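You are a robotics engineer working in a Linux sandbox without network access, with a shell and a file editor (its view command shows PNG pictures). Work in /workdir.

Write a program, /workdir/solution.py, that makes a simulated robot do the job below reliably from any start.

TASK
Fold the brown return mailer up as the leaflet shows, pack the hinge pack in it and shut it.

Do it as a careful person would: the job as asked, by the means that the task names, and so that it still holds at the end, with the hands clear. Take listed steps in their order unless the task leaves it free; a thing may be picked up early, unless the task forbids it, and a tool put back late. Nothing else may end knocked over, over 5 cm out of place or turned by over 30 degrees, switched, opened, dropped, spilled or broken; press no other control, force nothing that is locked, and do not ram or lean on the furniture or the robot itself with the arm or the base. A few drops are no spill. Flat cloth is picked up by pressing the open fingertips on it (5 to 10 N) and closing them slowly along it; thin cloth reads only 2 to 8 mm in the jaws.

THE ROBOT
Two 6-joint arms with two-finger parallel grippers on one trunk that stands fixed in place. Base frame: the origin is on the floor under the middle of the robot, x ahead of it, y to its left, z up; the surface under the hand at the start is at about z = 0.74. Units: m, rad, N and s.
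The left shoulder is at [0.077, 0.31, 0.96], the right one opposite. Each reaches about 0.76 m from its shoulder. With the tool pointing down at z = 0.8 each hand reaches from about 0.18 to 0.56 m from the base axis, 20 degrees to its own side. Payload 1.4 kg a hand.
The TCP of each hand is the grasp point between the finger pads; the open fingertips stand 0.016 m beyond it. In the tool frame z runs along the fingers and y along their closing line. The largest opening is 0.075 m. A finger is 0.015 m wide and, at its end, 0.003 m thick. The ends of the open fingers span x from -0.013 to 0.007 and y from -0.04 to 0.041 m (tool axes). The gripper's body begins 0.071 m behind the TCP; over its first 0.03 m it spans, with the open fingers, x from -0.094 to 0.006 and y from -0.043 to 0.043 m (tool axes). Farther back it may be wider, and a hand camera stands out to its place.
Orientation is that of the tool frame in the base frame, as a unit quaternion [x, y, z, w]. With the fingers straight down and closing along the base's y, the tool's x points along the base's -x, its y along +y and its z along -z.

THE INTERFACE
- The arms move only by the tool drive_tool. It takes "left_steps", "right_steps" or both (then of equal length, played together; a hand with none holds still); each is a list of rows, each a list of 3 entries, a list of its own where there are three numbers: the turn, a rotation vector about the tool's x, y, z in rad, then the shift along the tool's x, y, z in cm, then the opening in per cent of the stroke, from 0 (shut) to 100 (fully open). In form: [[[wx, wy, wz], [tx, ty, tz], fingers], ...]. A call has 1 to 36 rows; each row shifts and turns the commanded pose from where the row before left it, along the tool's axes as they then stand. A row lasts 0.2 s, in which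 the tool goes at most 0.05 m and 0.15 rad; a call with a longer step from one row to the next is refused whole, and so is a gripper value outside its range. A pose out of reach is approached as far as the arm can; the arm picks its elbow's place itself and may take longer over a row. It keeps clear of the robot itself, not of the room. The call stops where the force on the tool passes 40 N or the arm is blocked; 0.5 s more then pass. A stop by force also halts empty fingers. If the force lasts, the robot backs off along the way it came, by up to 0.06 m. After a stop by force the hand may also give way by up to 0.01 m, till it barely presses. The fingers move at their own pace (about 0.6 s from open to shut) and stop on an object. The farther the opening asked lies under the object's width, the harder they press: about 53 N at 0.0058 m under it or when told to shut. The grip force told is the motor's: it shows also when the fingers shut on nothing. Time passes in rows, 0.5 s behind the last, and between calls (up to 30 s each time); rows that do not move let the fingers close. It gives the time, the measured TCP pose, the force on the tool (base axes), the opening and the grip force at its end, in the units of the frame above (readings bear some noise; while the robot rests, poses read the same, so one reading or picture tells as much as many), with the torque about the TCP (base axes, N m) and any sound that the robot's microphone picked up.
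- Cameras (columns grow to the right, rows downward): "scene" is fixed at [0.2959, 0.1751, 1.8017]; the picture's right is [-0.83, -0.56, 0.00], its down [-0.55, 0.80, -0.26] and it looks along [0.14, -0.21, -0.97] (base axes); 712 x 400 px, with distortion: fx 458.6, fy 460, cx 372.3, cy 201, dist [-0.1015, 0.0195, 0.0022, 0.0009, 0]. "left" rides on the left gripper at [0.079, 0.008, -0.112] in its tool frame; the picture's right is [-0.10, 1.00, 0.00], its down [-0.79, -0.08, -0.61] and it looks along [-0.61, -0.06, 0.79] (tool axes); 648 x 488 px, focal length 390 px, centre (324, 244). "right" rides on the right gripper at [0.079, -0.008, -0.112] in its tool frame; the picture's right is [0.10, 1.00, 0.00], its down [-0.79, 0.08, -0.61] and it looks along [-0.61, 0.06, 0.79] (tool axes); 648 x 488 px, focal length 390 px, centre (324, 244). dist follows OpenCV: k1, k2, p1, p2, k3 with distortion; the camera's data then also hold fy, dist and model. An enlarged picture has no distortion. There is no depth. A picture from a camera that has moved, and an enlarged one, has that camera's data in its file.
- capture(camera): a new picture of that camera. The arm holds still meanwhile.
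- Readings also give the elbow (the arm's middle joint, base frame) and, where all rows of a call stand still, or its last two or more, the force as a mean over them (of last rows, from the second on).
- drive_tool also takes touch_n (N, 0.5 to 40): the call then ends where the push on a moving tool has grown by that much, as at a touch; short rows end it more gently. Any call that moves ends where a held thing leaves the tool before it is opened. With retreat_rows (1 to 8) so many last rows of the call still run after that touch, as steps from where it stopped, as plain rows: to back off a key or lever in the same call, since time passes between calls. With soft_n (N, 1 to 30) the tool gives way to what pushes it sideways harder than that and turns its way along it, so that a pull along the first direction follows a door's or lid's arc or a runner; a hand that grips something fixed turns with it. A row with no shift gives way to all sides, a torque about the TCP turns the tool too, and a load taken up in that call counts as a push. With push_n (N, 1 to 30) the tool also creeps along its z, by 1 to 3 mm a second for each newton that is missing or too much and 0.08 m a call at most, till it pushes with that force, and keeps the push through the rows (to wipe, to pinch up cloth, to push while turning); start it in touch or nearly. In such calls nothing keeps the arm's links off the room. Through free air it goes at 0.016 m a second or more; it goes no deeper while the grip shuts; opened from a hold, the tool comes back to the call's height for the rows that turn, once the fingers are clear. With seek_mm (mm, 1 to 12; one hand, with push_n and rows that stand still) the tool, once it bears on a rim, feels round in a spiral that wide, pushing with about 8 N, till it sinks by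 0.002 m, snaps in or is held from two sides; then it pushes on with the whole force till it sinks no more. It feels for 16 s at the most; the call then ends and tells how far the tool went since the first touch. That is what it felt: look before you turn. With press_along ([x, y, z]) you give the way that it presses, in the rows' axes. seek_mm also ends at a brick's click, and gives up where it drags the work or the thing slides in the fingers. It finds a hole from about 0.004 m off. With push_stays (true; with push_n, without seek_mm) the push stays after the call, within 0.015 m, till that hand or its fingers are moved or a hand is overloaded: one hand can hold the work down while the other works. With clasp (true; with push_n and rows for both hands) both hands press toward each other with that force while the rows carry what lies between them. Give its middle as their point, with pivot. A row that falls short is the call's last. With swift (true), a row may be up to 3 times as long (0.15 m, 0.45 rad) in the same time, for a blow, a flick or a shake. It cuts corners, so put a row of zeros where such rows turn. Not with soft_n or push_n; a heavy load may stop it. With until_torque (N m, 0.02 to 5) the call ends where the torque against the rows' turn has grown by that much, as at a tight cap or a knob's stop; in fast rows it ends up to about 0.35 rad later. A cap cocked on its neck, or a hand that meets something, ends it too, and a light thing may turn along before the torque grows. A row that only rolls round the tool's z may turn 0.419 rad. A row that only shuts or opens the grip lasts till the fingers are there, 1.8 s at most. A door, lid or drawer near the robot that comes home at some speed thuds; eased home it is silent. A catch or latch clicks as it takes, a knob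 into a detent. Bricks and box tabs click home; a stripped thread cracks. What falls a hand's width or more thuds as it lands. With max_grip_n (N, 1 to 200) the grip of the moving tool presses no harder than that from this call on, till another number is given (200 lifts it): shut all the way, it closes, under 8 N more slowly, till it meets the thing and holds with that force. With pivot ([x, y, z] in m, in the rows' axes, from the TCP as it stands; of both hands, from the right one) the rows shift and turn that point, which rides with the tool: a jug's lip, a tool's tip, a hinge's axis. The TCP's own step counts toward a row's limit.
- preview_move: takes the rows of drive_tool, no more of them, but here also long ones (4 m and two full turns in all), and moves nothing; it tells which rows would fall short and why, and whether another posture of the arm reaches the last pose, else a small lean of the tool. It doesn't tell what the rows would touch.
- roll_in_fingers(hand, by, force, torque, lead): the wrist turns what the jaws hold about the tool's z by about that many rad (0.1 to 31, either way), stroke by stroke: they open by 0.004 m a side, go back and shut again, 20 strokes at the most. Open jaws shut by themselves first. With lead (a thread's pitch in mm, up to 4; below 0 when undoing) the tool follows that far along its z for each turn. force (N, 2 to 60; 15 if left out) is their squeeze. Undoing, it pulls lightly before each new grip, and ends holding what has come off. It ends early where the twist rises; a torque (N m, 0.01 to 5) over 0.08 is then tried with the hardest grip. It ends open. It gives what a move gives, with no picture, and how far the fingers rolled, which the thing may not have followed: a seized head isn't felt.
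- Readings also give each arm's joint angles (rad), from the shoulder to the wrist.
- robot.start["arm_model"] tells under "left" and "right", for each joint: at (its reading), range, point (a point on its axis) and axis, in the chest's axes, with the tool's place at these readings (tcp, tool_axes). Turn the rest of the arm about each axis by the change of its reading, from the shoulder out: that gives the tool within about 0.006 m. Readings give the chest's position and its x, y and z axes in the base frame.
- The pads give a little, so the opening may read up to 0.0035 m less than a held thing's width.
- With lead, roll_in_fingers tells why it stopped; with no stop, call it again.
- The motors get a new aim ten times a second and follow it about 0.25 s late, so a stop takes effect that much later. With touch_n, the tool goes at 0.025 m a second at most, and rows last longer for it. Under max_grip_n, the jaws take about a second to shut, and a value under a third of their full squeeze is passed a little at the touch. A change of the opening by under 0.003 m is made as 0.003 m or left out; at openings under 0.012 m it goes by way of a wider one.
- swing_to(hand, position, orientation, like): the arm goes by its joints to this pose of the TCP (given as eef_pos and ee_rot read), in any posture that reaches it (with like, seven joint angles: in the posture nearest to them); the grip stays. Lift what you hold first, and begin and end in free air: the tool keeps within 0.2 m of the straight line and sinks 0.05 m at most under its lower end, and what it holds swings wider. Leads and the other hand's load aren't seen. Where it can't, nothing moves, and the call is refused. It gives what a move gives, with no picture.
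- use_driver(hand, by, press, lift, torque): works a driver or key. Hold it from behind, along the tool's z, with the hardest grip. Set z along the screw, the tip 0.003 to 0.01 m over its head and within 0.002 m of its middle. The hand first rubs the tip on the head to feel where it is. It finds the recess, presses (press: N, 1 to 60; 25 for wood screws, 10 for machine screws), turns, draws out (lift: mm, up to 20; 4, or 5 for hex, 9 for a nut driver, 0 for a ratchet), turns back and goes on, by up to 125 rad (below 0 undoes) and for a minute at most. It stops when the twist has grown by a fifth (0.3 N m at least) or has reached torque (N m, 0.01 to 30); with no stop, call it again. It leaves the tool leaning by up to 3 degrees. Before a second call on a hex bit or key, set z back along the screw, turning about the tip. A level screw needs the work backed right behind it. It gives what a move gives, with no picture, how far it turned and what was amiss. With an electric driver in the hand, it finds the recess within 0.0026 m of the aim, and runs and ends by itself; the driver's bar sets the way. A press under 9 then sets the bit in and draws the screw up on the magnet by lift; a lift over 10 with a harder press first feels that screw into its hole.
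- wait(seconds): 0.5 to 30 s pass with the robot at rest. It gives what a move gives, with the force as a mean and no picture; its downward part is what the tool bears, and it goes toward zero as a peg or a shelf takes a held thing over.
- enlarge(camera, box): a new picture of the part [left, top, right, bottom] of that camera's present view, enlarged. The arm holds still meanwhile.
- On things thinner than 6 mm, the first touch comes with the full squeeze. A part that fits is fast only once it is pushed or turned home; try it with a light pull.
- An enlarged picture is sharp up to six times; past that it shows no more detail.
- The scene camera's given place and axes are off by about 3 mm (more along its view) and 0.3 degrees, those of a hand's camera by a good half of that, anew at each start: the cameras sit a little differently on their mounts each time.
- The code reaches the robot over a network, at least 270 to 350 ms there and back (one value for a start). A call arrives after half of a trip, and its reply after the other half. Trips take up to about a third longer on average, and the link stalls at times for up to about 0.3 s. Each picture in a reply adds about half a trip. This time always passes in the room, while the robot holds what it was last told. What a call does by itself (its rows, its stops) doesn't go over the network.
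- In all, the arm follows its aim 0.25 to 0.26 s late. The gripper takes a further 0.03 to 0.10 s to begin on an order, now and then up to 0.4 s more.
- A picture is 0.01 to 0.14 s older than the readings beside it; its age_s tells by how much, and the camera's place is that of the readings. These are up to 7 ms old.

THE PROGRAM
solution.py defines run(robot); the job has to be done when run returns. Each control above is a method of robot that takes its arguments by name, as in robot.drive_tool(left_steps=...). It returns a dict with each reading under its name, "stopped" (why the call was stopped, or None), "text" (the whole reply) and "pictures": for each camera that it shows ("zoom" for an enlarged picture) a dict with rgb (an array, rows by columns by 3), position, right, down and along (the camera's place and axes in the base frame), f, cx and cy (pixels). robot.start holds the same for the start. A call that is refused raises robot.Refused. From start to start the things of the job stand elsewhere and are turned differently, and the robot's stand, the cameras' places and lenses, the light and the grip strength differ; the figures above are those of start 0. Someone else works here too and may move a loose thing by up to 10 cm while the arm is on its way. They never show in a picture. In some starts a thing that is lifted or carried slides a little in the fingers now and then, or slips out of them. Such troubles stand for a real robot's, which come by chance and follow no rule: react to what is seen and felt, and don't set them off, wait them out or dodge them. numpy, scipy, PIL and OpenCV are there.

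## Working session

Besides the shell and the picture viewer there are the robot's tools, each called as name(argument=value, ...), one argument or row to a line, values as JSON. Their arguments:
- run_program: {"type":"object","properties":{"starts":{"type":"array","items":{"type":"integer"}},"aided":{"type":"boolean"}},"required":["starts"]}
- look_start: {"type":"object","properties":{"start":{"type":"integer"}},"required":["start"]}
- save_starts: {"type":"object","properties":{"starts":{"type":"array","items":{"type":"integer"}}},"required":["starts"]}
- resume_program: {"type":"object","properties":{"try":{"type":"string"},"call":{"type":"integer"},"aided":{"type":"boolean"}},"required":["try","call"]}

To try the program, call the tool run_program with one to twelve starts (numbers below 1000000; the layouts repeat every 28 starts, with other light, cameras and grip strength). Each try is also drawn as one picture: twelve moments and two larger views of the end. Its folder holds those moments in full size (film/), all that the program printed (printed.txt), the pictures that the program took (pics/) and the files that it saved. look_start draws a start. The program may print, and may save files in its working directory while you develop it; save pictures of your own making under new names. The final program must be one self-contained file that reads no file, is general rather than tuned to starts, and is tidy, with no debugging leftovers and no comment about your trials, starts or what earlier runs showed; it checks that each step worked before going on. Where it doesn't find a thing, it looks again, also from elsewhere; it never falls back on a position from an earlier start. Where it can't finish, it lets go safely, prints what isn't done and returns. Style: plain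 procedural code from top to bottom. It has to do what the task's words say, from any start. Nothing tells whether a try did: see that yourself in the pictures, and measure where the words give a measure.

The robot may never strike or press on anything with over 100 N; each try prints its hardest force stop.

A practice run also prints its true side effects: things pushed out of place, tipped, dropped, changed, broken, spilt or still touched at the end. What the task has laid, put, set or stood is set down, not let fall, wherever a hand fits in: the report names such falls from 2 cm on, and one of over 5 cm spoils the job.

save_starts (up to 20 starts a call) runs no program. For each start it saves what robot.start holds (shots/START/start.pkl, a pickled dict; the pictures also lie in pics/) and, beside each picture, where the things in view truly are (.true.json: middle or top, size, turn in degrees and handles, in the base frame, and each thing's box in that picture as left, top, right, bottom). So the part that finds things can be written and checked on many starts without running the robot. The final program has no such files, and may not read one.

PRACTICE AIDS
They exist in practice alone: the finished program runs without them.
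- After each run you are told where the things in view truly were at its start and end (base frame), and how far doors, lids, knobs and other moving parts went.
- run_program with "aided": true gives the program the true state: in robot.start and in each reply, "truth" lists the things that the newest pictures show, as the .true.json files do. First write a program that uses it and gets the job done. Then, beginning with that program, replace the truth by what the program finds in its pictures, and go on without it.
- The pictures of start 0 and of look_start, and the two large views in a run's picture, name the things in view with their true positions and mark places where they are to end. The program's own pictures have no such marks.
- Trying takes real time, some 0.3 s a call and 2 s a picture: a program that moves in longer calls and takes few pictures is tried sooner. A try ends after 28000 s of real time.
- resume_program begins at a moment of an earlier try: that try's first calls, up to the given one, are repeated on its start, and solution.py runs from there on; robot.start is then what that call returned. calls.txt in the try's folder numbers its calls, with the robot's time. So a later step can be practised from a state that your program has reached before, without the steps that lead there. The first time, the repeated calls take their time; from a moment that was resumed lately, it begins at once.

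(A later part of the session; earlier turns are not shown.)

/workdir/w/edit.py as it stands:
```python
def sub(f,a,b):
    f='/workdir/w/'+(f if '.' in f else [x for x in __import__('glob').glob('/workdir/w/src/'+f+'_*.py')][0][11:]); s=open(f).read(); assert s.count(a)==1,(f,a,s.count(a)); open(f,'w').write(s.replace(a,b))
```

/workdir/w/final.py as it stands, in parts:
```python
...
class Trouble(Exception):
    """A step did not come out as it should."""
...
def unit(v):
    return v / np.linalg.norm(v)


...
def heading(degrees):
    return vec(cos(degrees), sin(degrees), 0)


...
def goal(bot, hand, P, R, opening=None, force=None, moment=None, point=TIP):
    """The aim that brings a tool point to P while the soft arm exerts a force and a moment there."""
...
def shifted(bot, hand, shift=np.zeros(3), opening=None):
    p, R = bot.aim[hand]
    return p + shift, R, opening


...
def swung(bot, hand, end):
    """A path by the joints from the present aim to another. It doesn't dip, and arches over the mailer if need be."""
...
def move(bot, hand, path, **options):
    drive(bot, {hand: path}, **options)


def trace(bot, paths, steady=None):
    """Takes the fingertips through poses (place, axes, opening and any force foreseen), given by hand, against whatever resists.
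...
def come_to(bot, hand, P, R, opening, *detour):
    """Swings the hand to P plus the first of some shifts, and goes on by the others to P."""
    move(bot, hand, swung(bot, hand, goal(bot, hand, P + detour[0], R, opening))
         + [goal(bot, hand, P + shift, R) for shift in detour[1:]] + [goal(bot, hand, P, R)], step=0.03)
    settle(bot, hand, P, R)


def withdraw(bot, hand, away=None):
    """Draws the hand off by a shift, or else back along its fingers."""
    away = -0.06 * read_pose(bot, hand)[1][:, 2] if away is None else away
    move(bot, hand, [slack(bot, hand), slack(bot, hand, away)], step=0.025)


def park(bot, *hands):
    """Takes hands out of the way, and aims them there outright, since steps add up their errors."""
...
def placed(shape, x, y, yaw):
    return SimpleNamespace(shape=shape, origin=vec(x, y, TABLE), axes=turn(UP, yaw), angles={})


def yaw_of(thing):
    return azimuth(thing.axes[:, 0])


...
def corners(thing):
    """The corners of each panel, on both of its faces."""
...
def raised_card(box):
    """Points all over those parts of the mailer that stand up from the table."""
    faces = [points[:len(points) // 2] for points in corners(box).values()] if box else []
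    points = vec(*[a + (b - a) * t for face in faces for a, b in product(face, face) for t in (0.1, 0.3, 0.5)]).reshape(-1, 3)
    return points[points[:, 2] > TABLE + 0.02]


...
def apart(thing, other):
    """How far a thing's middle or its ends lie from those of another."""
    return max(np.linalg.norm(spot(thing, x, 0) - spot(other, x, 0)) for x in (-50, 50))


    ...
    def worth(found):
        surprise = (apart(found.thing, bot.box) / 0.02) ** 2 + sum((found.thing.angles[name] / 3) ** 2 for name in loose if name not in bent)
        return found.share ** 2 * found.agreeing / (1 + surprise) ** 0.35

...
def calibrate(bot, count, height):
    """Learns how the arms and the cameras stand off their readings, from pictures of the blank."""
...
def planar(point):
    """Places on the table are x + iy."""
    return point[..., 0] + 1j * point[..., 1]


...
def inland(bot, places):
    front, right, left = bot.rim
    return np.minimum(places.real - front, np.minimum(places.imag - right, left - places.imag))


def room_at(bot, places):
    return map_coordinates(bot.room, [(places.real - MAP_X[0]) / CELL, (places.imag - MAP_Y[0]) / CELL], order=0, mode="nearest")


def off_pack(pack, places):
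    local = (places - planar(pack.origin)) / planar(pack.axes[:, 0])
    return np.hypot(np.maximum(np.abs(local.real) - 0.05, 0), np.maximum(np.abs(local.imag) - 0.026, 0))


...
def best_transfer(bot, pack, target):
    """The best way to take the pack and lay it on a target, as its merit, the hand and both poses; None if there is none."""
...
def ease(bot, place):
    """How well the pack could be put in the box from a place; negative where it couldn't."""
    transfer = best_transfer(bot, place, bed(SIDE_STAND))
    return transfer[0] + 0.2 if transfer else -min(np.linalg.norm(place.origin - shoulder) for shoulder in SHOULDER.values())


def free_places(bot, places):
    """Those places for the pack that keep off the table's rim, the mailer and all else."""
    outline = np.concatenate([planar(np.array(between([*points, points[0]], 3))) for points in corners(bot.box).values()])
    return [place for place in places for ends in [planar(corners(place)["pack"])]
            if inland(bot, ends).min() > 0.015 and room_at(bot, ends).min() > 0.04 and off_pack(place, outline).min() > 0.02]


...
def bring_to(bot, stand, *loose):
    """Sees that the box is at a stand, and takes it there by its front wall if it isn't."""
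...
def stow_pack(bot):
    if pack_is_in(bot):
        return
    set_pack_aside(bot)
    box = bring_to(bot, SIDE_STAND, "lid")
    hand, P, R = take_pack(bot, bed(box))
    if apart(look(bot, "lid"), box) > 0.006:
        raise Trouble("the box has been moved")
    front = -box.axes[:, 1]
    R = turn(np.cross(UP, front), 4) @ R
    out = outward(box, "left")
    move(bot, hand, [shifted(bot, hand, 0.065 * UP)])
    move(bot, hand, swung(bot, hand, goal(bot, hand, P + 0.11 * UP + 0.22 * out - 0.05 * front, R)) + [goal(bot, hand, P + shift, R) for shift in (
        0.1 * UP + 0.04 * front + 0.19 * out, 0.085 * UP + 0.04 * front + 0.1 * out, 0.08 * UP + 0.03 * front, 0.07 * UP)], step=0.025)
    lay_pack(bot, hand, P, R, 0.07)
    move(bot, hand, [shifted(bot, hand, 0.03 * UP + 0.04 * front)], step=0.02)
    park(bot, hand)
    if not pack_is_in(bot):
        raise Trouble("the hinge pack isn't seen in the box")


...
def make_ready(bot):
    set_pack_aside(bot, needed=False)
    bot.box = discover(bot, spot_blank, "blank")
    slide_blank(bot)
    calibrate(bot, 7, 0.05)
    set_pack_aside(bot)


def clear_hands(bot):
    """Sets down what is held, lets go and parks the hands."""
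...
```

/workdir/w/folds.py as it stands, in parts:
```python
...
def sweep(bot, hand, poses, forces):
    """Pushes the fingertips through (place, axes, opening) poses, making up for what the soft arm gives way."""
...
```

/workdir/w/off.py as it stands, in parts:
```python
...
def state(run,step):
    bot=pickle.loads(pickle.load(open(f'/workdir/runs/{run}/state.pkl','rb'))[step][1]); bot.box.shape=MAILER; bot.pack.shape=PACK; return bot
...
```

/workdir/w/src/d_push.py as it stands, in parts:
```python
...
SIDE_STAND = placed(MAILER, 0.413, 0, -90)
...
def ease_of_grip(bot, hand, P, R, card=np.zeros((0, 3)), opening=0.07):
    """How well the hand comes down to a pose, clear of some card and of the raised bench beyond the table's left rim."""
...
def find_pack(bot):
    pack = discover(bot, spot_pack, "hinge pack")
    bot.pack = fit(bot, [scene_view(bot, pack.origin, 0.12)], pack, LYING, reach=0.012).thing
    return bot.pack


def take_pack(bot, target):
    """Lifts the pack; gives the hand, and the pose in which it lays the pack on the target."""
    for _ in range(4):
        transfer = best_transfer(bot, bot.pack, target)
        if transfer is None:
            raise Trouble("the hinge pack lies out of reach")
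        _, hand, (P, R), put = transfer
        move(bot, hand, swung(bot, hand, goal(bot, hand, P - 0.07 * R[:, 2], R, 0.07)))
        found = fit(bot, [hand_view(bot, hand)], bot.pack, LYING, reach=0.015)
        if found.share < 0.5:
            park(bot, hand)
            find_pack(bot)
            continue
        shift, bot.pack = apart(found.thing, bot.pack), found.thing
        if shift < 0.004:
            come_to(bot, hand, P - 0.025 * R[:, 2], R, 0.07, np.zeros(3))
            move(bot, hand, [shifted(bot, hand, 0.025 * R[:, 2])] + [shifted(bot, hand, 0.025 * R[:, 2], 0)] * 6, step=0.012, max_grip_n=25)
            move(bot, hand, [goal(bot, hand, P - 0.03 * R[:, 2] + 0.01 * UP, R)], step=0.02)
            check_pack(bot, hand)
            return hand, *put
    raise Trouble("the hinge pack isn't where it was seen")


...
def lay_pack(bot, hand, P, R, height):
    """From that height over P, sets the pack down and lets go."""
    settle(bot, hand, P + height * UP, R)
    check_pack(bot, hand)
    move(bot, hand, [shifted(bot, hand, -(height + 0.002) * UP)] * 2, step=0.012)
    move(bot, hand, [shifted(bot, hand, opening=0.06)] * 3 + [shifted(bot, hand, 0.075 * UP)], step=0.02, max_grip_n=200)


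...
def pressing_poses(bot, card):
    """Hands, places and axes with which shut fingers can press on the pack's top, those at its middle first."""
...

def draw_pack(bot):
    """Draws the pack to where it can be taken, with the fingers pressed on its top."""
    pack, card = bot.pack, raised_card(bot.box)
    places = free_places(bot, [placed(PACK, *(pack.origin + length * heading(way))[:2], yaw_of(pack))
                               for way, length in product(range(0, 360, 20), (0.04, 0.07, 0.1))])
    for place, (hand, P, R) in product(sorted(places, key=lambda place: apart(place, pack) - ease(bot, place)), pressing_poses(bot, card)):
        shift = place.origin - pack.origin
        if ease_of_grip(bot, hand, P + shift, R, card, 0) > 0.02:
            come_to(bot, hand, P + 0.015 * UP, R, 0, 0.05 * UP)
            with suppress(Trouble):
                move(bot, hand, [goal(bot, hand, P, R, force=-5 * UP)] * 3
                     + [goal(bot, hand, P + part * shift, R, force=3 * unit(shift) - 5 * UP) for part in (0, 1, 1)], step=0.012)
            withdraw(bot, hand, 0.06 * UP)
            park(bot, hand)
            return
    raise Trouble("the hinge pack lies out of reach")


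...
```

```bash
cd /workdir; w/T "088*" 150 | grep -v "held thing left\|roll_side"; grep -E 'PACK|RIM|TROUBLE|lay_pack|draw_pack' runs/088_start96/log.txt | cut -c1-130 | head -24
cat > /tmp/t1.py <<'E'
import sys; sys.path.insert(0,'/workdir/w')
from off import *
bot=state('088_start96',1); print(bot.rim)
bot.box=placed(MAILER,0.387,-0.159,179)
ring = [placed(PACK, *(SIDE_STAND.origin + radius * heading(angle))[:2], yaw) for angle, radius, yaw in product(range(20, 71, 5), (0.27, 0.285, 0.3), range(-90, 90, 30))]
fr=free_places(bot,ring); print(len(fr))
pack=placed(PACK,0.526,0.137,-90)
for p in fr:
    if off_pack(p,planar(SIDE_STAND.origin))>0.228: print(np.round(p.origin[:2]*1000),round(yaw_of(p)),'%.3f %.2f'%(off_pack(p,planar(SIDE_STAND.origin)),ease(bot,p)),best_transfer(bot,pack,p) is not None)
E
python3 /tmp/t1.py
```

```text
# 088_start101 0@0 1@39 2@134 3@199 4@297 5@392 6@433 7@470 8@508 9@533 
== DONE
# 088_start108 0@0 1@39 2@109 3@203 4@299 5@381 6@409 7@449 8@489 9@513 
[47] slide_blank<make_ready l(5 4 1) f(-56 66 -1) c1 g0  |414 -191 742 y176 t0 !!  row 2 (left hand): the force on the tool changed by as much as was 
[65] slide_blank<make_ready r(-189 31 1) f(-7 -3 -3) c3 g0  |373 -175 742 y-179 t0 !! row 2 (right hand): the force on the tool changed by as much as 
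== DONE
# 088_start86 0@0 1@38 2@158 3@274 4@367 5@457 6@486 7@527 8@569 9@595 
[477] lay_pack<stow_pack l(7 8 22) f(-1 1 -3) c1 g52 B=89 F=90 |422 12 743 y-90 t1 !! the left forearm leant on something, up to 5 N
== DONE
# 088_start92 0@0 1@39 2@135 3@201 4@297 5@387 6@417 7@456 8@495 9@518 
[408] lay_pack<stow_pack l(4 7 22) f(-1 -2 -4) c1 g52 B=89 F=89 |410 -5 742 y-92 t1 !! the left forearm leant on something, up to 6 N
== DONE
# 088_start95 0@0 1@38 2@151 3@240 4@338 5@433 6@471 7@511 8@549 9@573 
[62] slide_blank<make_ready r(12 -127 2) f(57 -41 -4) c3 g0  |435 -189 742 y52 t0 !! row 2 (right hand): the force on the tool changed by as much as w
[98] slide_blank<make_ready r(-153 -68 4) f(11 1 -4) c9 g0  |399 -171 742 y-178 t0 !! row 3 (right hand): the force on the tool changed by as much as 
== DONE
# 088_start96 0@0 1@41 
[86] slide_blank<make_ready r(86 255 5) f(4 -7 -2) c4 g0  |341 -186 742 y-103 t0 !! row 2 (right hand): the force on the tool changed by as much as wa
[103] slide_blank<make_ready r(-221 72 4) f(-44 20 -2) c3 g0  |400 -253 742 y-160 t0 !! row 2 (right hand): the force on the tool changed by as much a
[122] slide_blank<make_ready r(65 233 5) f(17 -17 -3) c4 g0  |394 -164 742 y-175 t0 !! row 4 (right hand): the force on the tool changed by as much as
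T: no room is found for the hinge pack @ make_ready set_pack_aside
T: no room is found for the hinge pack @ make_ready set_pack_aside
T: no room is found for the hinge pack @ make_ready set_pack_aside
T: no room is found for the hinge pack @ make_ready set_pack_aside
  PACK at 684 42 y91 err -3.1 3.0 y0.7 sh0.66
  RIM [ 0.29 -0.6   0.23]
  PACK at 684 42 y91 err -3.1 3.0 y0.7 sh0.65
[44] come_to<draw_pack l(85 331 44) f(-9 0 -1) c14 g0  |476 -219 741 y-23 t0 P686,50,753,y-89,t0
[48] draw_pack<set_pack_aside l(-13 360 25) f(-3 2 -4) c6 g0  |476 -219 741 y-23 t0 P615,110,753,y-89,t0
[49] withdraw<draw_pack l(-13 360 81) f(-2 -0 1) c8 g0  |476 -219 741 y-23 t0 P615,110,753,y-89,t0
[50] park<draw_pack l(-418 498 180) f(-6 -3 -2) c4 g0  |476 -219 741 y-23 t0 P615,110,753,y-89,t0
  PACK at 613 102 y91 err -4.0 2.0 y1.2 sh0.65
[54] come_to<draw_pack l(-5 359 46) f(28 3 2) c7 g0  |476 -219 741 y-23 t0 P615,110,753,y-89,t0
[56] draw_pack<set_pack_aside l(-109 350 24) f(-6 -0 -5) c7 g0  |476 -219 741 y-23 t0 P526,137,753,y-90,t0
[57] withdraw<draw_pack l(-109 348 80) f(3 0 2) c1 g0  |476 -219 741 y-23 t0 P526,137,753,y-90,t0
[58] park<draw_pack l(-420 499 179) f(-1 -0 0) c3 g0  |476 -219 741 y-23 t0 P526,137,753,y-90,t0
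  PACK at 527 130 y90 err -1.6 0.9 y0.8 sh0.66
  PACK at 524 131 y90 err 1.3 -0.4 y0.0 sh0.66
== TROUBLE lay the blank ready : no room is found for the hinge pack @ make_ready set_pack_aside
  PACK at 524 131 y90 err 1.3 -0.4 y-0.1 sh0.67
  PACK at 524 132 y90 err 0.6 0.3 y-0.0 sh0.65
== TROUBLE lay the blank ready : no room is found for the hinge pack @ make_ready set_pack_aside
  PACK at 524 132 y90 err 0.6 0.3 y-0.0 sh0.65
  PACK at 524 132 y90 err 1.5 0.1 y-0.2 sh0.66
== TROUBLE lay the blank ready : no room is found for the hinge pack @ make_ready set_pack_aside
  PACK at 524 132 y90 err 1.5 0.2 y-0.2 sh0.66
  PACK at 524 132 y90 err 0.7 0.3 y-0.1 sh0.66
== TROUBLE lay the blank ready : no room is found for the hinge pack @ make_ready set_pack_aside
(np.float64(0.29200000000000015), np.float64(-0.6), np.float64(0.22800000000000076))
66
[667.  92.] -90 0.232 -0.68 False
[667.  92.] -60 0.240 -0.68 False
[681.  97.] -90 0.246 -0.69 False
[681.  97.] -60 0.255 -0.69 False
[681.  97.] -30 0.234 -0.69 False
[681.  97.] 0 0.229 -0.69 False
[681.  97.] 30 0.232 -0.69 False
[681.  97.] 60 0.230 -0.69 False
[695. 103.] -90 0.261 -0.70 False
[695. 103.] -60 0.269 -0.70 False
[695. 103.] -30 0.249 -0.70 False
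[695. 103.] 0 0.244 -0.70 False
[695. 103.] 30 0.247 -0.70 False
[695. 103.] 60 0.245 -0.70 False
[658. 114.] -60 0.243 -0.66 False
[671. 120.] -90 0.243 -0.67 False
[671. 120.] -60 0.258 -0.67 False
[671. 120.] -30 0.236 -0.67 False
[671. 120.] 0 0.229 -0.67 False
[671. 120.] 30 0.234 -0.67 False
[671. 120.] 60 0.229 -0.67 False
[685. 127.] -90 0.258 -0.68 False
[685. 127.] -60 0.273 -0.68 False
[685. 127.] -30 0.251 -0.68 False
[685. 127.] 0 0.244 -0.68 False
[685. 127.] 30 0.249 -0.68 False
[685. 127.] 60 0.244 -0.68 False
[647. 135.] -60 0.244 -0.65 False
[660. 142.] -90 0.239 -0.66 False
[660. 142.] -60 0.259 -0.66 False
[660. 142.] -30 0.239 -0.66 False
[660. 142.] 0 0.229 0.15 False
[660. 142.] 30 0.235 0.14 False
[660. 142.] 60 0.229 -0.66 False
[673. 150.] -90 0.254 -0.67 False
[673. 150.] -60 0.274 -0.67 False
[673. 150.] -30 0.254 -0.67 False
[673. 150.] 0 0.244 -0.67 False
[673. 150.] 30 0.250 -0.67 False
[673. 150.] 60 0.244 -0.67 False
[634. 155.] -60 0.243 -0.63 False
[646. 163.] -30 0.243 -0.64 False
[646. 163.] 0 0.229 0.26 False
[646. 163.] 30 0.234 0.21 False
[659. 172.] 0 0.244 0.19 False
[631. 183.] 0 0.230 0.21 False
```

```bash
cd /workdir/w; python3 - <<'E'
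from edit import sub
s=open('src/d_push.py').read()
a=s.index('def draw_pack')
s=s[:a]+'''def draw_pack(bot, worth):
    """Draws the pack to a place of more worth, with the fingers pressed on its top; False if there is none."""
    pack, card = bot.pack, raised_card(bot.box)
    places = free_places(bot, [placed(PACK, *(pack.origin + length * heading(way))[:2], yaw_of(pack))
                               for way, length in product(range(0, 360, 20), (0.04, 0.07, 0.1))])
    present = worth(pack)
    gains = sorted(((worth(place) - present - 0.2 * apart(place, pack), place.origin - pack.origin) for place in places), key=lambda gain: -gain[0])
    for (gain, shift), (hand, P, R) in product(gains, pressing_poses(bot, card)):
        if gain > 0 and ease_of_grip(bot, hand, P + shift, R, card, 0) > 0.02:
            come_to(bot, hand, P + 0.015 * UP, R, 0, 0.05 * UP)
            with suppress(Trouble):
                move(bot, hand, [goal(bot, hand, P, R, force=-5 * UP)] * 3
                     + [goal(bot, hand, P + part * shift, R, force=3 * unit(shift) - 5 * UP) for part in (0, 1, 1)], step=0.012)
            withdraw(bot, hand, 0.06 * UP)
            park(bot, hand)
            return True
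    return False


def off_sweep(pack):
    """How far the pack lies outside what the blank and the hands sweep."""
    return min(off_pack(pack, planar(SIDE_STAND.origin)) - 0.228, pack.origin[0] - 0.5, pack.origin[1] - 0.08)


def set_pack_aside(bot):
    """Carries or draws the pack out of the way, as far as there is room."""
    ring = [placed(PACK, *(SIDE_STAND.origin + radius * heading(angle))[:2], yaw)
            for angle, radius, yaw in product(range(20, 71, 5), (0.27, 0.285, 0.3), range(-90, 90, 30))]
    for _ in range(5):
        pack = find_pack(bot)
        if off_sweep(pack) > 0:
            return
        transfers = [(transfer[0] + ease(bot, place) + min(0.1, room_at(bot, planar(place.origin)[None])[0]), place)
                     for place in free_places(bot, ring) if off_sweep(place) > 0.01
                     for transfer in [best_transfer(bot, pack, place)] if transfer]
        if transfers:
            hand, P, R = take_pack(bot, max(transfers, key=lambda transfer: transfer[0])[1])
            move(bot, hand, swung(bot, hand, goal(bot, hand, P + 0.035 * UP, R)), step=0.025)
            lay_pack(bot, hand, P, R, 0.035)
            park(bot, hand)
        elif not draw_pack(bot, lambda place: 5 * min(off_sweep(place), 0.012) - abs(place.origin[0] - 0.6)):
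            return
    find_pack(bot)
'''
open('src/d_push.py','w').write(s)
sub('d','''    move(bot, hand, [shifted(bot, hand, -(height + 0.002) * UP)] * 2, step=0.012)
''','''    trace(bot, {hand: [(P + lower * UP, R, None) for lower in np.arange(0.018, height, 0.018)[::-1]]})
    move(bot, hand, [shifted(bot, hand, -0.02 * UP)] * 2, step=0.012)
''')
sub('g','''    set_pack_aside(bot, needed=False)''','''    set_pack_aside(bot)''')
sub('g','''    calibrate(bot, 7, 0.05)
    set_pack_aside(bot)
''','''    calibrate(bot, 7, 0.05)
    set_pack_aside(bot)
    if off_sweep(bot.pack) < -0.02:
        raise Trouble("no room is found for the hinge pack")
''')
sub('f','''    set_pack_aside(bot)
    box = bring_to(bot, SIDE_STAND, "lid")
    hand, P, R = take_pack''','''    for _ in range(4):
        if ease(bot, find_pack(bot)) > 0 or not draw_pack(bot, partial(ease, bot)):
            break
    box = bring_to(bot, SIDE_STAND, "lid")
    hand, P, R = take_pack''')
E
./sol "tries=4"; sed -n '/^def ease(/,/^def free_places/p' src/d_push.py
```

```text
def ease(bot, place):
    """How well the pack could be put in the box from a place; negative where it couldn't."""
    transfer = best_transfer(bot, place, bed(SIDE_STAND))
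    return transfer[0] + 0.2 if transfer else -min(np.linalg.norm(place.origin - shoulder) for shoulder in SHOULDER.values())


def free_places(bot, places):
```

```bash
cat > /workdir/w/packsim.py <<'E'
import sys; sys.path.insert(0,'/workdir/w')
from off import *
from multiprocessing import Pool
rec={}
F.come_to=lambda bot,h,P,*a:rec.update(a=P-0.015*UP)
F.goal=lambda bot,h,P,*a,**k:rec.update(b=P)
F.move=F.park=F.swung=lambda *a,**k:None
def wd(bot,*a): bot.pack=placed(PACK,*(bot.pack.origin+0.85*(rec['b']-rec['a']))[:2],yaw_of(bot.pack)); rec['log']+='d'
F.withdraw=wd; F.find_pack=lambda bot:bot.pack
def tp(bot,t): bot.pack=t; rec['log']+='T'; return 'left',t.origin,None
F.take_pack=tp; F.lay_pack=lambda *a:None
B5=state('085_start68',5).box
def one(a):
    run,seed=a; rng=np.random.default_rng(seed); bot=state(run,1); rec['log']=''; t=time.time()
    def shove():
        for _ in range(50):
            p=placed(PACK,*(bot.pack.origin+rng.uniform(.05,.1)*heading(rng.uniform(0,360)))[:2],yaw_of(bot.pack)+rng.normal(0,4))
            e=planar(corners(p)['pack']); o=np.concatenate([planar(c) for c in corners(bot.box).values()])
            if inland(bot,e).min()>-0.005 and room_at(bot,e).min()>0.01 and off_pack(p,o).min()>0.01: bot.pack=p; return
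    if seed%3==1: shove()
    s=lambda:'(%.0f %.0f y%.0f)'%(*bot.pack.origin[:2]*1000,yaw_of(bot.pack))
    o=s(); F.set_pack_aside(bot); rec['log']+='|'; bot.box=FIRST_STAND; F.set_pack_aside(bot); o+=s()+' off %.0f '%(off_sweep(bot.pack)*1000); bad=off_sweep(bot.pack)<-0.005
    bot.box=B5; rec['log']+='|'
    if seed%3==2: shove(); o+=s()
    for _ in range(4):
        if ease(bot,bot.pack)>0 or not F.draw_pack(bot,partial(ease,bot)): break
    bad|=ease(bot,bot.pack)<0
    return bad,run[4:],seed,o,rec['log'],s(),round(time.time()-t)
if __name__=='__main__':
    runs=['088_start96','088_start95','088_start92','088_start101','087_start81','087_start82','085_start70','087_start76']
    with Pool(os.cpu_count()) as p: R=p.map(one,[(r,s+30*i) for i,r in enumerate(runs) for s in [0,1,4,7,10,2,5,8,11,14,17]])
    print(len(R),'bad',sum(r[0] for r in R),'max time',max(r[-1] for r in R))
    for r in R:
        if r[0] or r[2]%30==0 or len(r[4])>6: print(*r)
E
cd /workdir; nproc; OMP_NUM_THREADS=1 timeout 570 python3 w/packsim.py
```

```text
2
88 bad 0 max time 10
False start96 0 (684 42 y91)(673 101 y91) off 12  d||dd (584 152 y91) 6
False start95 30 (565 -9 y92)(643 193 y0) off 17  T|| (643 193 y0) 2
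False start92 60 (540 16 y91)(643 193 y0) off 17  T|| (643 193 y0) 2
False start101 90 (556 7 y92)(643 193 y0) off 17  T|| (643 193 y0) 1
False start81 120 (693 14 y91)(678 98 y91) off 16  d||d (598 127 y91) 5
False start82 150 (573 58 y91)(643 193 y0) off 17  T|| (643 193 y0) 3
False start70 180 (572 98 y86)(643 193 y0) off 17  T|| (643 193 y0) 3
False start76 210 (637 257 y87)(637 257 y87) off 58  ||d (572 312 y87) 4
```

run_program(
  starts=[96,109,104,124],
  aided=true,
)

```text
start 96: the program ran to its end; ended at 1286 s after 637 calls; force stops 0; side effects: none; picture: runs/089_start96/film.png
truly, at the start (base frame, m): brown return mailer middle [0.476, -0.219, 0.741], turned -23.0 degrees; hinge pack middle [0.686, 0.05, 0.753], turned -89.0 degrees; brown return mailer inside top [0.478, -0.215, 0.743], turned -23.0 degrees; brown return mailer left inner wall middle [0.312, -0.148, 0.741], turned to 0.0 degrees (shut 90.0, open 0.0); brown return mailer left wall top middle [0.339, -0.159, 0.741], turned to 0.0 degrees (shut 90.0, open 0.0); brown return mailer left front ear middle [0.341, -0.247, 0.741], turned to -0.0 degrees (shut 90.0, open 0.0); brown return mailer left outer wall middle [0.366, -0.171, 0.741], turned to -0.0 degrees (shut 90.0, open 0.0); brown return mailer left back ear middle [0.404, -0.101, 0.741], turned to 0.0 degrees (shut 90.0, open 0.0); brown return mailer front wall middle [0.444, -0.293, 0.741], turned to 0.0 degrees (shut 90.0, open 0.0); brown return mailer back wall middle [0.508, -0.145, 0.741], turned to -0.0 degrees (shut 90.0, open 0.0); brown return mailer left lid wing middle [0.447, -0.032, 0.741], turned to 0.0 degrees (shut 90.0, open 0.0); brown return mailer lid middle [0.54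, -0.073, 0.741], turned to -0.0 degrees (shut 90.0, open 0.0); brown return mailer right front ear middle [0.549, -0.337, 0.741], turned to -0.0 degrees (shut 90.0, open 0.0); brown return mailer right outer wall middle [0.586, -0.267, 0.741], turned to -0.0 degrees (shut 90.0, open 0.0); brown return mailer right back ear middle [0.612, -0.192, 0.741], turned to 0.0 degrees (shut 90.0, open 0.0); brown return mailer right wall top middle [0.614, -0.279, 0.741], turned to 0.0 degrees (shut 90.0, open 0.0)
truly, at the end (base frame, m): brown return mailer middle [0.431, 0.005, 0.741], turned -150.0 degrees; hinge pack middle [0.444, -0.017, 0.756], turned -150.0 degrees; brown return mailer inside top [0.433, 0.002, 0.743], turned -150.0 degrees; brown return mailer right wall top middle [0.353, -0.04, 0.795], turned to 79.8 degrees (shut 90.0, open 0.0); brown return mailer right outer wall middle [0.35, -0.042, 0.768], turned to 89.6 degrees (shut 90.0, open 0.0); brown return mailer right inner wall middle [0.357, -0.038, 0.77], turned to 99.3 degrees (shut 90.0, open 0.0); brown return mailer right lid wing middle [0.36, -0.036, 0.773], turned to 88.8 degrees (shut 90.0, open 0.0); brown return mailer front wall middle [0.404, 0.052, 0.768], turned to 89.1 degrees (shut 90.0, open 0.0); brown return mailer tuck flap middle [0.405, 0.05, 0.767], turned to 88.6 degrees (shut 90.0, open 0.0); brown return mailer back wall middle [0.458, -0.041, 0.768], turned to 91.4 degrees (shut 90.0, open 0.0); brown return mailer left wall top middle [0.509, 0.051, 0.795], turned to 81.6 degrees (shut 90.0, open 0.0); brown return mailer lid middle [0.431, 0.005, 0.792], turned to 90.9 degrees (shut 90.0, open 0.0); brown return mailer left lid wing middle [0.503, 0.047, 0.773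], turned to 88.8 degrees (shut 90.0, open 0.0); brown return mailer left inner wall middle [0.506, 0.049, 0.769], turned to 97.6 degrees (shut 90.0, open 0.0); brown return mailer left outer wall middle [0.512, 0.052, 0.768], turned to 89.5 degrees (shut 90.0, open 0.0)
truly, parts that move: brown return mailer left inner wall turns from 90 (shut) to 0 (open) degrees: 0 at the start, 0 to 103.6 on the way, 97.6 at the end; brown return mailer left wall top turns from 90 (shut) to 0 (open) degrees: 0 at the start, 0 to 95.5 on the way, 81.6 at the end; brown return mailer left front ear turns from 90 (shut) to 0 (open) degrees: -0 at the start, -0 to 166.5 on the way, 89.5 at the end; brown return mailer left outer wall turns from 90 (shut) to 0 (open) degrees: -0 at the start, -0.1 to 90.6 on the way, 89.5 at the end; brown return mailer left back ear turns from 90 (shut) to 0 (open) degrees: 0 at the start, -21.1 to 146.6 on the way, 89.5 at the end; brown return mailer front wall turns from 90 (shut) to 0 (open) degrees: 0 at the start, 0 to 114.1 on the way, 89.1 at the end; brown return mailer back wall turns from 90 (shut) to 0 (open) degrees: -0 at the start, -0 to 145.4 on the way, 91.4 at the end; brown return mailer left lid wing turns from 90 (shut) to 0 (open) degrees: 0 at the start, 0 to 142 on the way, 88.8 at the end
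DONE

start 109: the program ran to its end; ended at 328 s after 138 calls; force stops 0; side effects: none; picture: runs/089_start109/film.png
truly, at the start (base frame, m): brown return mailer middle [0.463, -0.245, 0.741], turned -78.0 degrees; hinge pack middle [0.691, 0.018, 0.753], turned -89.0 degrees; brown return mailer inside top [0.467, -0.244, 0.743], turned -78.0 degrees; brown return mailer front wall middle [0.384, -0.261, 0.741], turned to 0.0 degrees (shut 90.0, open 0.0); brown return mailer right front ear middle [0.409, -0.372, 0.741], turned to -0.0 degrees (shut 90.0, open 0.0); brown return mailer left front ear middle [0.362, -0.15, 0.741], turned to -0.0 degrees (shut 90.0, open 0.0); brown return mailer right outer wall middle [0.487, -0.362, 0.741], turned to -0.0 degrees (shut 90.0, open 0.0); brown return mailer left outer wall middle [0.439, -0.127, 0.741], turned to -0.0 degrees (shut 90.0, open 0.0); brown return mailer right wall top middle [0.494, -0.392, 0.741], turned to 0.0 degrees (shut 90.0, open 0.0); brown return mailer left wall top middle [0.432, -0.098, 0.741], turned to 0.0 degrees (shut 90.0, open 0.0); brown return mailer back wall middle [0.542, -0.228, 0.741], turned to -0.0 degrees (shut 90.0, open 0.0); brown return mailer right inner wall middle [0.499, -0.42, 0.741], turned to 0.0 degrees (shut 90.0, open 0.0); brown return mailer left inner wall middle [0.426, -0.069, 0.741], turned to 0.0 degrees (shut 90.0, open 0.0); brown return mailer right back ear middle [0.564, -0.34, 0.741], turned to 0.0 degrees (shut 90.0, open 0.0); brown return mailer left back ear middle [0.517, -0.118, 0.741], turned to 0.0 degrees (shut 90.0, open 0.0); brown return mailer lid middle [0.619, -0.212, 0.741], turned to -0.0 degrees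 (shut 90.0, open 0.0)
truly, at the end (base frame, m): brown return mailer middle [0.405, -0.2, 0.742], turned -116.0 degrees; hinge pack middle [0.681, 0.115, 0.753], turned -88.0 degrees; brown return mailer inside top [0.408, -0.201, 0.743], turned -116.0 degrees; brown return mailer right inner wall middle [0.325, -0.36, 0.742], turned to 0.1 degrees (shut 90.0, open 0.0); brown return mailer right wall top middle [0.338, -0.334, 0.742], turned to -0.1 degrees (shut 90.0, open 0.0); brown return mailer right outer wall middle [0.351, -0.307, 0.742], turned to 0.0 degrees (shut 90.0, open 0.0); brown return mailer right front ear middle [0.283, -0.266, 0.742], turned to 0.0 degrees (shut 90.0, open 0.0); brown return mailer right back ear middle [0.425, -0.336, 0.742], turned to 0.0 degrees (shut 90.0, open 0.0); brown return mailer right lid wing middle [0.504, -0.362, 0.742], turned to 0.0 degrees (shut 90.0, open 0.0); brown return mailer front wall middle [0.333, -0.164, 0.742], turned to -0.0 degrees (shut 90.0, open 0.0); brown return mailer back wall middle [0.477, -0.236, 0.741], turned to 0.0 degrees (shut 90.0, open 0.0); brown return mailer lid middle [0.548, -0.271, 0.742], turned to 0.0 degrees (shut 90.0, open 0.0); brown return mailer tuck flap middle [0.615, -0.304, 0.742], turned to -0.0 degrees (shut 90.0, open 0.0); brown return mailer left front ear middle [0.384, -0.063, 0.742], turned to 0.0 degrees (shut 90.0, open 0.0); brown return mailer left outer wall middle [0.458, -0.092, 0.742], turned to 0.0 degrees (shut 90.0, open 0.0); brown return mailer left back ear middle [0.526, -0.133, 0.742], turned to 0.0 degrees (shut 90.0, open 0.0)
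truly, parts that move: brown return mailer front wall turns from 90 (shut) to 0 (open) degrees: 0 at the start, 0 to 0 on the way, -0 at the end; brown return mailer right front ear turns from 90 (shut) to 0 (open) degrees: -0 at the start, -0 to -0 on the way, 0 at the end; brown return mailer left front ear turns from 90 (shut) to 0 (open) degrees: -0 at the start, -0 to -0 on the way, 0 at the end; brown return mailer right outer wall turns from 90 (shut) to 0 (open) degrees: -0 at the start, -0 to -0 on the way, 0 at the end; brown return mailer left outer wall turns from 90 (shut) to 0 (open) degrees: -0 at the start, -0 to -0 on the way, 0 at the end; brown return mailer right wall top turns from 90 (shut) to 0 (open) degrees: 0 at the start, -0.1 to 0 on the way, -0.1 at the end; brown return mailer left wall top turns from 90 (shut) to 0 (open) degrees: 0 at the start, 0 to 0 on the way, 0 at the end; brown return mailer back wall turns from 90 (shut) to 0 (open) degrees: -0 at the start, -0 to -0 on the way, 0 at the end
TROUBLE 1 the mailer doesn't look as it should
TROUBLE 1 the mailer doesn't look as it should
TROUBLE 1 the mailer doesn't look as it should
TROUBLE 1 the mailer doesn't look as it should

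start 104: the program ran to its end; ended at 1167 s after 566 calls; force stops 0; side effects: none; picture: runs/089_start104/film.png
truly, at the start (base frame, m): brown return mailer middle [0.475, -0.012, 0.741], turned -76.0 degrees; hinge pack middle [0.638, 0.252, 0.753], turned -93.0 degrees; brown return mailer inside top [0.479, -0.011, 0.743], turned -76.0 degrees; brown return mailer front wall middle [0.397, -0.031, 0.741], turned to 0.0 degrees (shut 90.0, open 0.0); brown return mailer left inner wall middle [0.432, 0.162, 0.741], turned to 0.0 degrees (shut 90.0, open 0.0); brown return mailer right front ear middle [0.426, -0.141, 0.741], turned to -0.0 degrees (shut 90.0, open 0.0); brown return mailer left wall top middle [0.439, 0.134, 0.741], turned to 0.0 degrees (shut 90.0, open 0.0); brown return mailer left front ear middle [0.371, 0.079, 0.741], turned to -0.0 degrees (shut 90.0, open 0.0); brown return mailer left outer wall middle [0.446, 0.105, 0.741], turned to -0.0 degrees (shut 90.0, open 0.0); brown return mailer right outer wall middle [0.504, -0.128, 0.741], turned to -0.0 degrees (shut 90.0, open 0.0); brown return mailer right wall top middle [0.511, -0.157, 0.741], turned to 0.0 degrees (shut 90.0, open 0.0); brown return mailer left back ear middle [0.525, 0.118, 0.741], turned to 0.0 degrees (shut 90.0, open 0.0); brown return mailer right inner wall middle [0.518, -0.185, 0.741], turned to 0.0 degrees (shut 90.0, open 0.0); brown return mailer back wall middle [0.553, 0.008, 0.741], turned to -0.0 degrees (shut 90.0, open 0.0); brown return mailer right back ear middle [0.579, -0.102, 0.741], turned to 0.0 degrees (shut 90.0, open 0.0); brown return mailer left lid wing middle [0.606, 0.126, 0.741], turned to 0.0 degrees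 (shut 90.0, open 0.0)
truly, at the end (base frame, m): brown return mailer middle [0.424, -0.006, 0.741], turned -150.0 degrees; hinge pack middle [0.436, -0.029, 0.756], turned -150.0 degrees; brown return mailer inside top [0.426, -0.009, 0.743], turned -150.0 degrees; brown return mailer right wall top middle [0.346, -0.052, 0.795], turned to 79.0 degrees (shut 90.0, open 0.0); brown return mailer right outer wall middle [0.343, -0.053, 0.768], turned to 89.6 degrees (shut 90.0, open 0.0); brown return mailer right inner wall middle [0.349, -0.05, 0.77], turned to 100.1 degrees (shut 90.0, open 0.0); brown return mailer right lid wing middle [0.353, -0.048, 0.773], turned to 88.8 degrees (shut 90.0, open 0.0); brown return mailer front wall middle [0.396, 0.041, 0.768], turned to 89.2 degrees (shut 90.0, open 0.0); brown return mailer tuck flap middle [0.398, 0.038, 0.767], turned to 88.3 degrees (shut 90.0, open 0.0); brown return mailer back wall middle [0.451, -0.052, 0.768], turned to 91.3 degrees (shut 90.0, open 0.0); brown return mailer left wall top middle [0.502, 0.04, 0.795], turned to 81.6 degrees (shut 90.0, open 0.0); brown return mailer left lid wing middle [0.495, 0.035, 0.773], turned to 88.8 degrees (shut 90.0, open 0.0); brown return mailer lid middle [0.424, -0.006, 0.792], turned to 91.3 degrees (shut 90.0, open 0.0); brown return mailer left inner wall middle [0.498, 0.038, 0.769], turned to 97.5 degrees (shut 90.0, open 0.0); brown return mailer left outer wall middle [0.504, 0.041, 0.768], turned to 89.5 degrees (shut 90.0, open 0.0)
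truly, parts that move: brown return mailer front wall turns from 90 (shut) to 0 (open) degrees: 0 at the start, -0.1 to 114.3 on the way, 89.2 at the end; brown return mailer left inner wall turns from 90 (shut) to 0 (open) degrees: 0 at the start, -0.1 to 100.7 on the way, 97.5 at the end; brown return mailer right front ear turns from 90 (shut) to 0 (open) degrees: -0 at the start, -0 to 165.8 on the way, 89.5 at the end; brown return mailer left wall top turns from 90 (shut) to 0 (open) degrees: 0 at the start, -0.1 to 96.7 on the way, 81.6 at the end; brown return mailer left front ear turns from 90 (shut) to 0 (open) degrees: -0 at the start, -0 to 169.5 on the way, 89.5 at the end; brown return mailer left outer wall turns from 90 (shut) to 0 (open) degrees: -0 at the start, -0.1 to 90.6 on the way, 89.5 at the end; brown return mailer right outer wall turns from 90 (shut) to 0 (open) degrees: -0 at the start, -0 to 90.6 on the way, 89.6 at the end; brown return mailer right wall top turns from 90 (shut) to 0 (open) degrees: 0 at the start, 0 to 99.4 on the way, 79 at the end
DONE

start 124: the program ran to its end; ended at 1238 s after 614 calls; force stops 0; side effects: none; picture: runs/089_start124/film.png
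truly, at the start (base frame, m): brown return mailer middle [0.476, -0.219, 0.741], turned -23.0 degrees; hinge pack middle [0.686, 0.05, 0.753], turned -89.0 degrees; brown return mailer inside top [0.478, -0.215, 0.743], turned -23.0 degrees; brown return mailer left front ear middle [0.341, -0.247, 0.741], turned to -0.0 degrees (shut 90.0, open 0.0); brown return mailer left wall top middle [0.339, -0.159, 0.741], turned to 0.0 degrees (shut 90.0, open 0.0); brown return mailer left outer wall middle [0.366, -0.171, 0.741], turned to -0.0 degrees (shut 90.0, open 0.0); brown return mailer left inner wall middle [0.312, -0.148, 0.741], turned to 0.0 degrees (shut 90.0, open 0.0); brown return mailer front wall middle [0.444, -0.293, 0.741], turned to 0.0 degrees (shut 90.0, open 0.0); brown return mailer left back ear middle [0.404, -0.101, 0.741], turned to 0.0 degrees (shut 90.0, open 0.0); brown return mailer back wall middle [0.508, -0.145, 0.741], turned to -0.0 degrees (shut 90.0, open 0.0); brown return mailer right front ear middle [0.549, -0.337, 0.741], turned to -0.0 degrees (shut 90.0, open 0.0); brown return mailer left lid wing middle [0.447, -0.032, 0.741], turned to 0.0 degrees (shut 90.0, open 0.0); brown return mailer right outer wall middle [0.586, -0.267, 0.741], turned to -0.0 degrees (shut 90.0, open 0.0); brown return mailer lid middle [0.54, -0.073, 0.741], turned to -0.0 degrees (shut 90.0, open 0.0); brown return mailer right wall top middle [0.614, -0.279, 0.741], turned to 0.0 degrees (shut 90.0, open 0.0); brown return mailer right back ear middle [0.612, -0.192, 0.741], turned to 0.0 degrees (shut 90.0, open 0.0)
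truly, at the end (base frame, m): brown return mailer middle [0.432, -0.005, 0.741], turned -149.0 degrees; hinge pack middle [0.443, -0.028, 0.756], turned 31.0 degrees; brown return mailer inside top [0.434, -0.008, 0.743], turned -149.0 degrees; brown return mailer right wall top middle [0.355, -0.052, 0.795], turned to 80.1 degrees (shut 90.0, open 0.0); brown return mailer right outer wall middle [0.352, -0.054, 0.768], turned to 89.6 degrees (shut 90.0, open 0.0); brown return mailer right inner wall middle [0.358, -0.05, 0.77], turned to 99.0 degrees (shut 90.0, open 0.0); brown return mailer right lid wing middle [0.362, -0.048, 0.773], turned to 88.8 degrees (shut 90.0, open 0.0); brown return mailer front wall middle [0.404, 0.041, 0.768], turned to 89.2 degrees (shut 90.0, open 0.0); brown return mailer back wall middle [0.46, -0.051, 0.768], turned to 91.3 degrees (shut 90.0, open 0.0); brown return mailer tuck flap middle [0.405, 0.039, 0.767], turned to 88.3 degrees (shut 90.0, open 0.0); brown return mailer lid middle [0.432, -0.005, 0.792], turned to 91.2 degrees (shut 90.0, open 0.0); brown return mailer left wall top middle [0.509, 0.042, 0.795], turned to 81.0 degrees (shut 90.0, open 0.0)
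truly, parts that move: brown return mailer left front ear turns from 90 (shut) to 0 (open) degrees: -0 at the start, -0 to 166.1 on the way, 89.5 at the end; brown return mailer left wall top turns from 90 (shut) to 0 (open) degrees: 0 at the start, 0 to 95.5 on the way, 81 at the end; brown return mailer left outer wall turns from 90 (shut) to 0 (open) degrees: -0 at the start, -0 to 90.6 on the way, 89.5 at the end; brown return mailer left inner wall turns from 90 (shut) to 0 (open) degrees: 0 at the start, 0 to 107.6 on the way, 98.1 at the end; brown return mailer front wall turns from 90 (shut) to 0 (open) degrees: 0 at the start, -0.1 to 114 on the way, 89.2 at the end; brown return mailer left back ear turns from 90 (shut) to 0 (open) degrees: 0 at the start, -19.5 to 145.8 on the way, 89.5 at the end; brown return mailer back wall turns from 90 (shut) to 0 (open) degrees: -0 at the start, -0 to 144.8 on the way, 91.3 at the end; brown return mailer right front ear turns from 90 (shut) to 0 (open) degrees: -0 at the start, -0 to 169.3 on the way, 89.5 at the end
DONE
```

```bash
cd /workdir; w/T "089*" 150 | grep -v "held thing left\|roll_side\|force on the tool changed"; grep -E 'SEEN|weak|TROUBLE|GAUGE|park<slide' runs/089_start109/log.txt | cut -c1-130 | tail -22 | head -14; ls runs/089_start109 | grep fit | tr '\n' ' '
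```

```text
# 089_start104 0@0 1@38 2@115 3@180 4@278 5@359 6@401 7@443 8@480 9@507 
== DONE
# 089_start109 0@0 1@48 
T: the mailer doesn't look as it should @ make_ready slide_blank look
T: the mailer doesn't look as it should @ make_ready slide_blank look
T: the mailer doesn't look as it should @ make_ready slide_blank look
T: the mailer doesn't look as it should @ make_ready slide_blank look
# 089_start124 0@0 1@41 2@163 3@228 4@322 5@409 6@450 7@490 8@529 9@553 
== DONE
# 089_start96 0@0 1@41 2@165 3@233 4@331 5@424 6@466 7@505 8@547 9@581 
== DONE
== TROUBLE lay the blank ready : the mailer doesn't look as it should @ make_ready slide_blank wrapped_ look
  weak fit sh0.48 n50 [2.5 1.7]
  weak fit sh0.40 n44 [4.2 1.9]
  weak fit sh0.48 n50 [2.5 1.7]
  weak fit sh0.40 n44 [4.2 1.9]
  weak fit sh0.48 n50 [2.5 1.7]
  weak fit sh0.40 n44 [4.2 1.9]
== TROUBLE lay the blank ready : the mailer doesn't look as it should @ make_ready slide_blank wrapped_ look
  weak fit sh0.48 n49 [2.2 1.6]
  weak fit sh0.42 n44 [2.8 1.7]
  weak fit sh0.48 n49 [2.2 1.6]
  weak fit sh0.42 n44 [2.8 1.7]
  weak fit sh0.48 n49 [2.2 1.6]
  weak fit sh0.42 n44 [2.8 1.7]
fit_102.jpg fit_102f.jpg fit_104.jpg fit_104f.jpg fit_106.jpg fit_106f.jpg fit_118.jpg fit_118f.jpg fit_120.jpg fit_120f.jpg fit_122.jpg fit_122f.jpg fit_134.jpg fit_134f.jpg fit_136.jpg fit_136f.jpg fit_138.jpg fit_138f.jpg fit_36.jpg fit_5.jpg fit_76.jpg fit_86.jpg fit_86f.jpg fit_88.jpg fit_88f.jpg fit_90.jpg fit_90f.jpg 
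```

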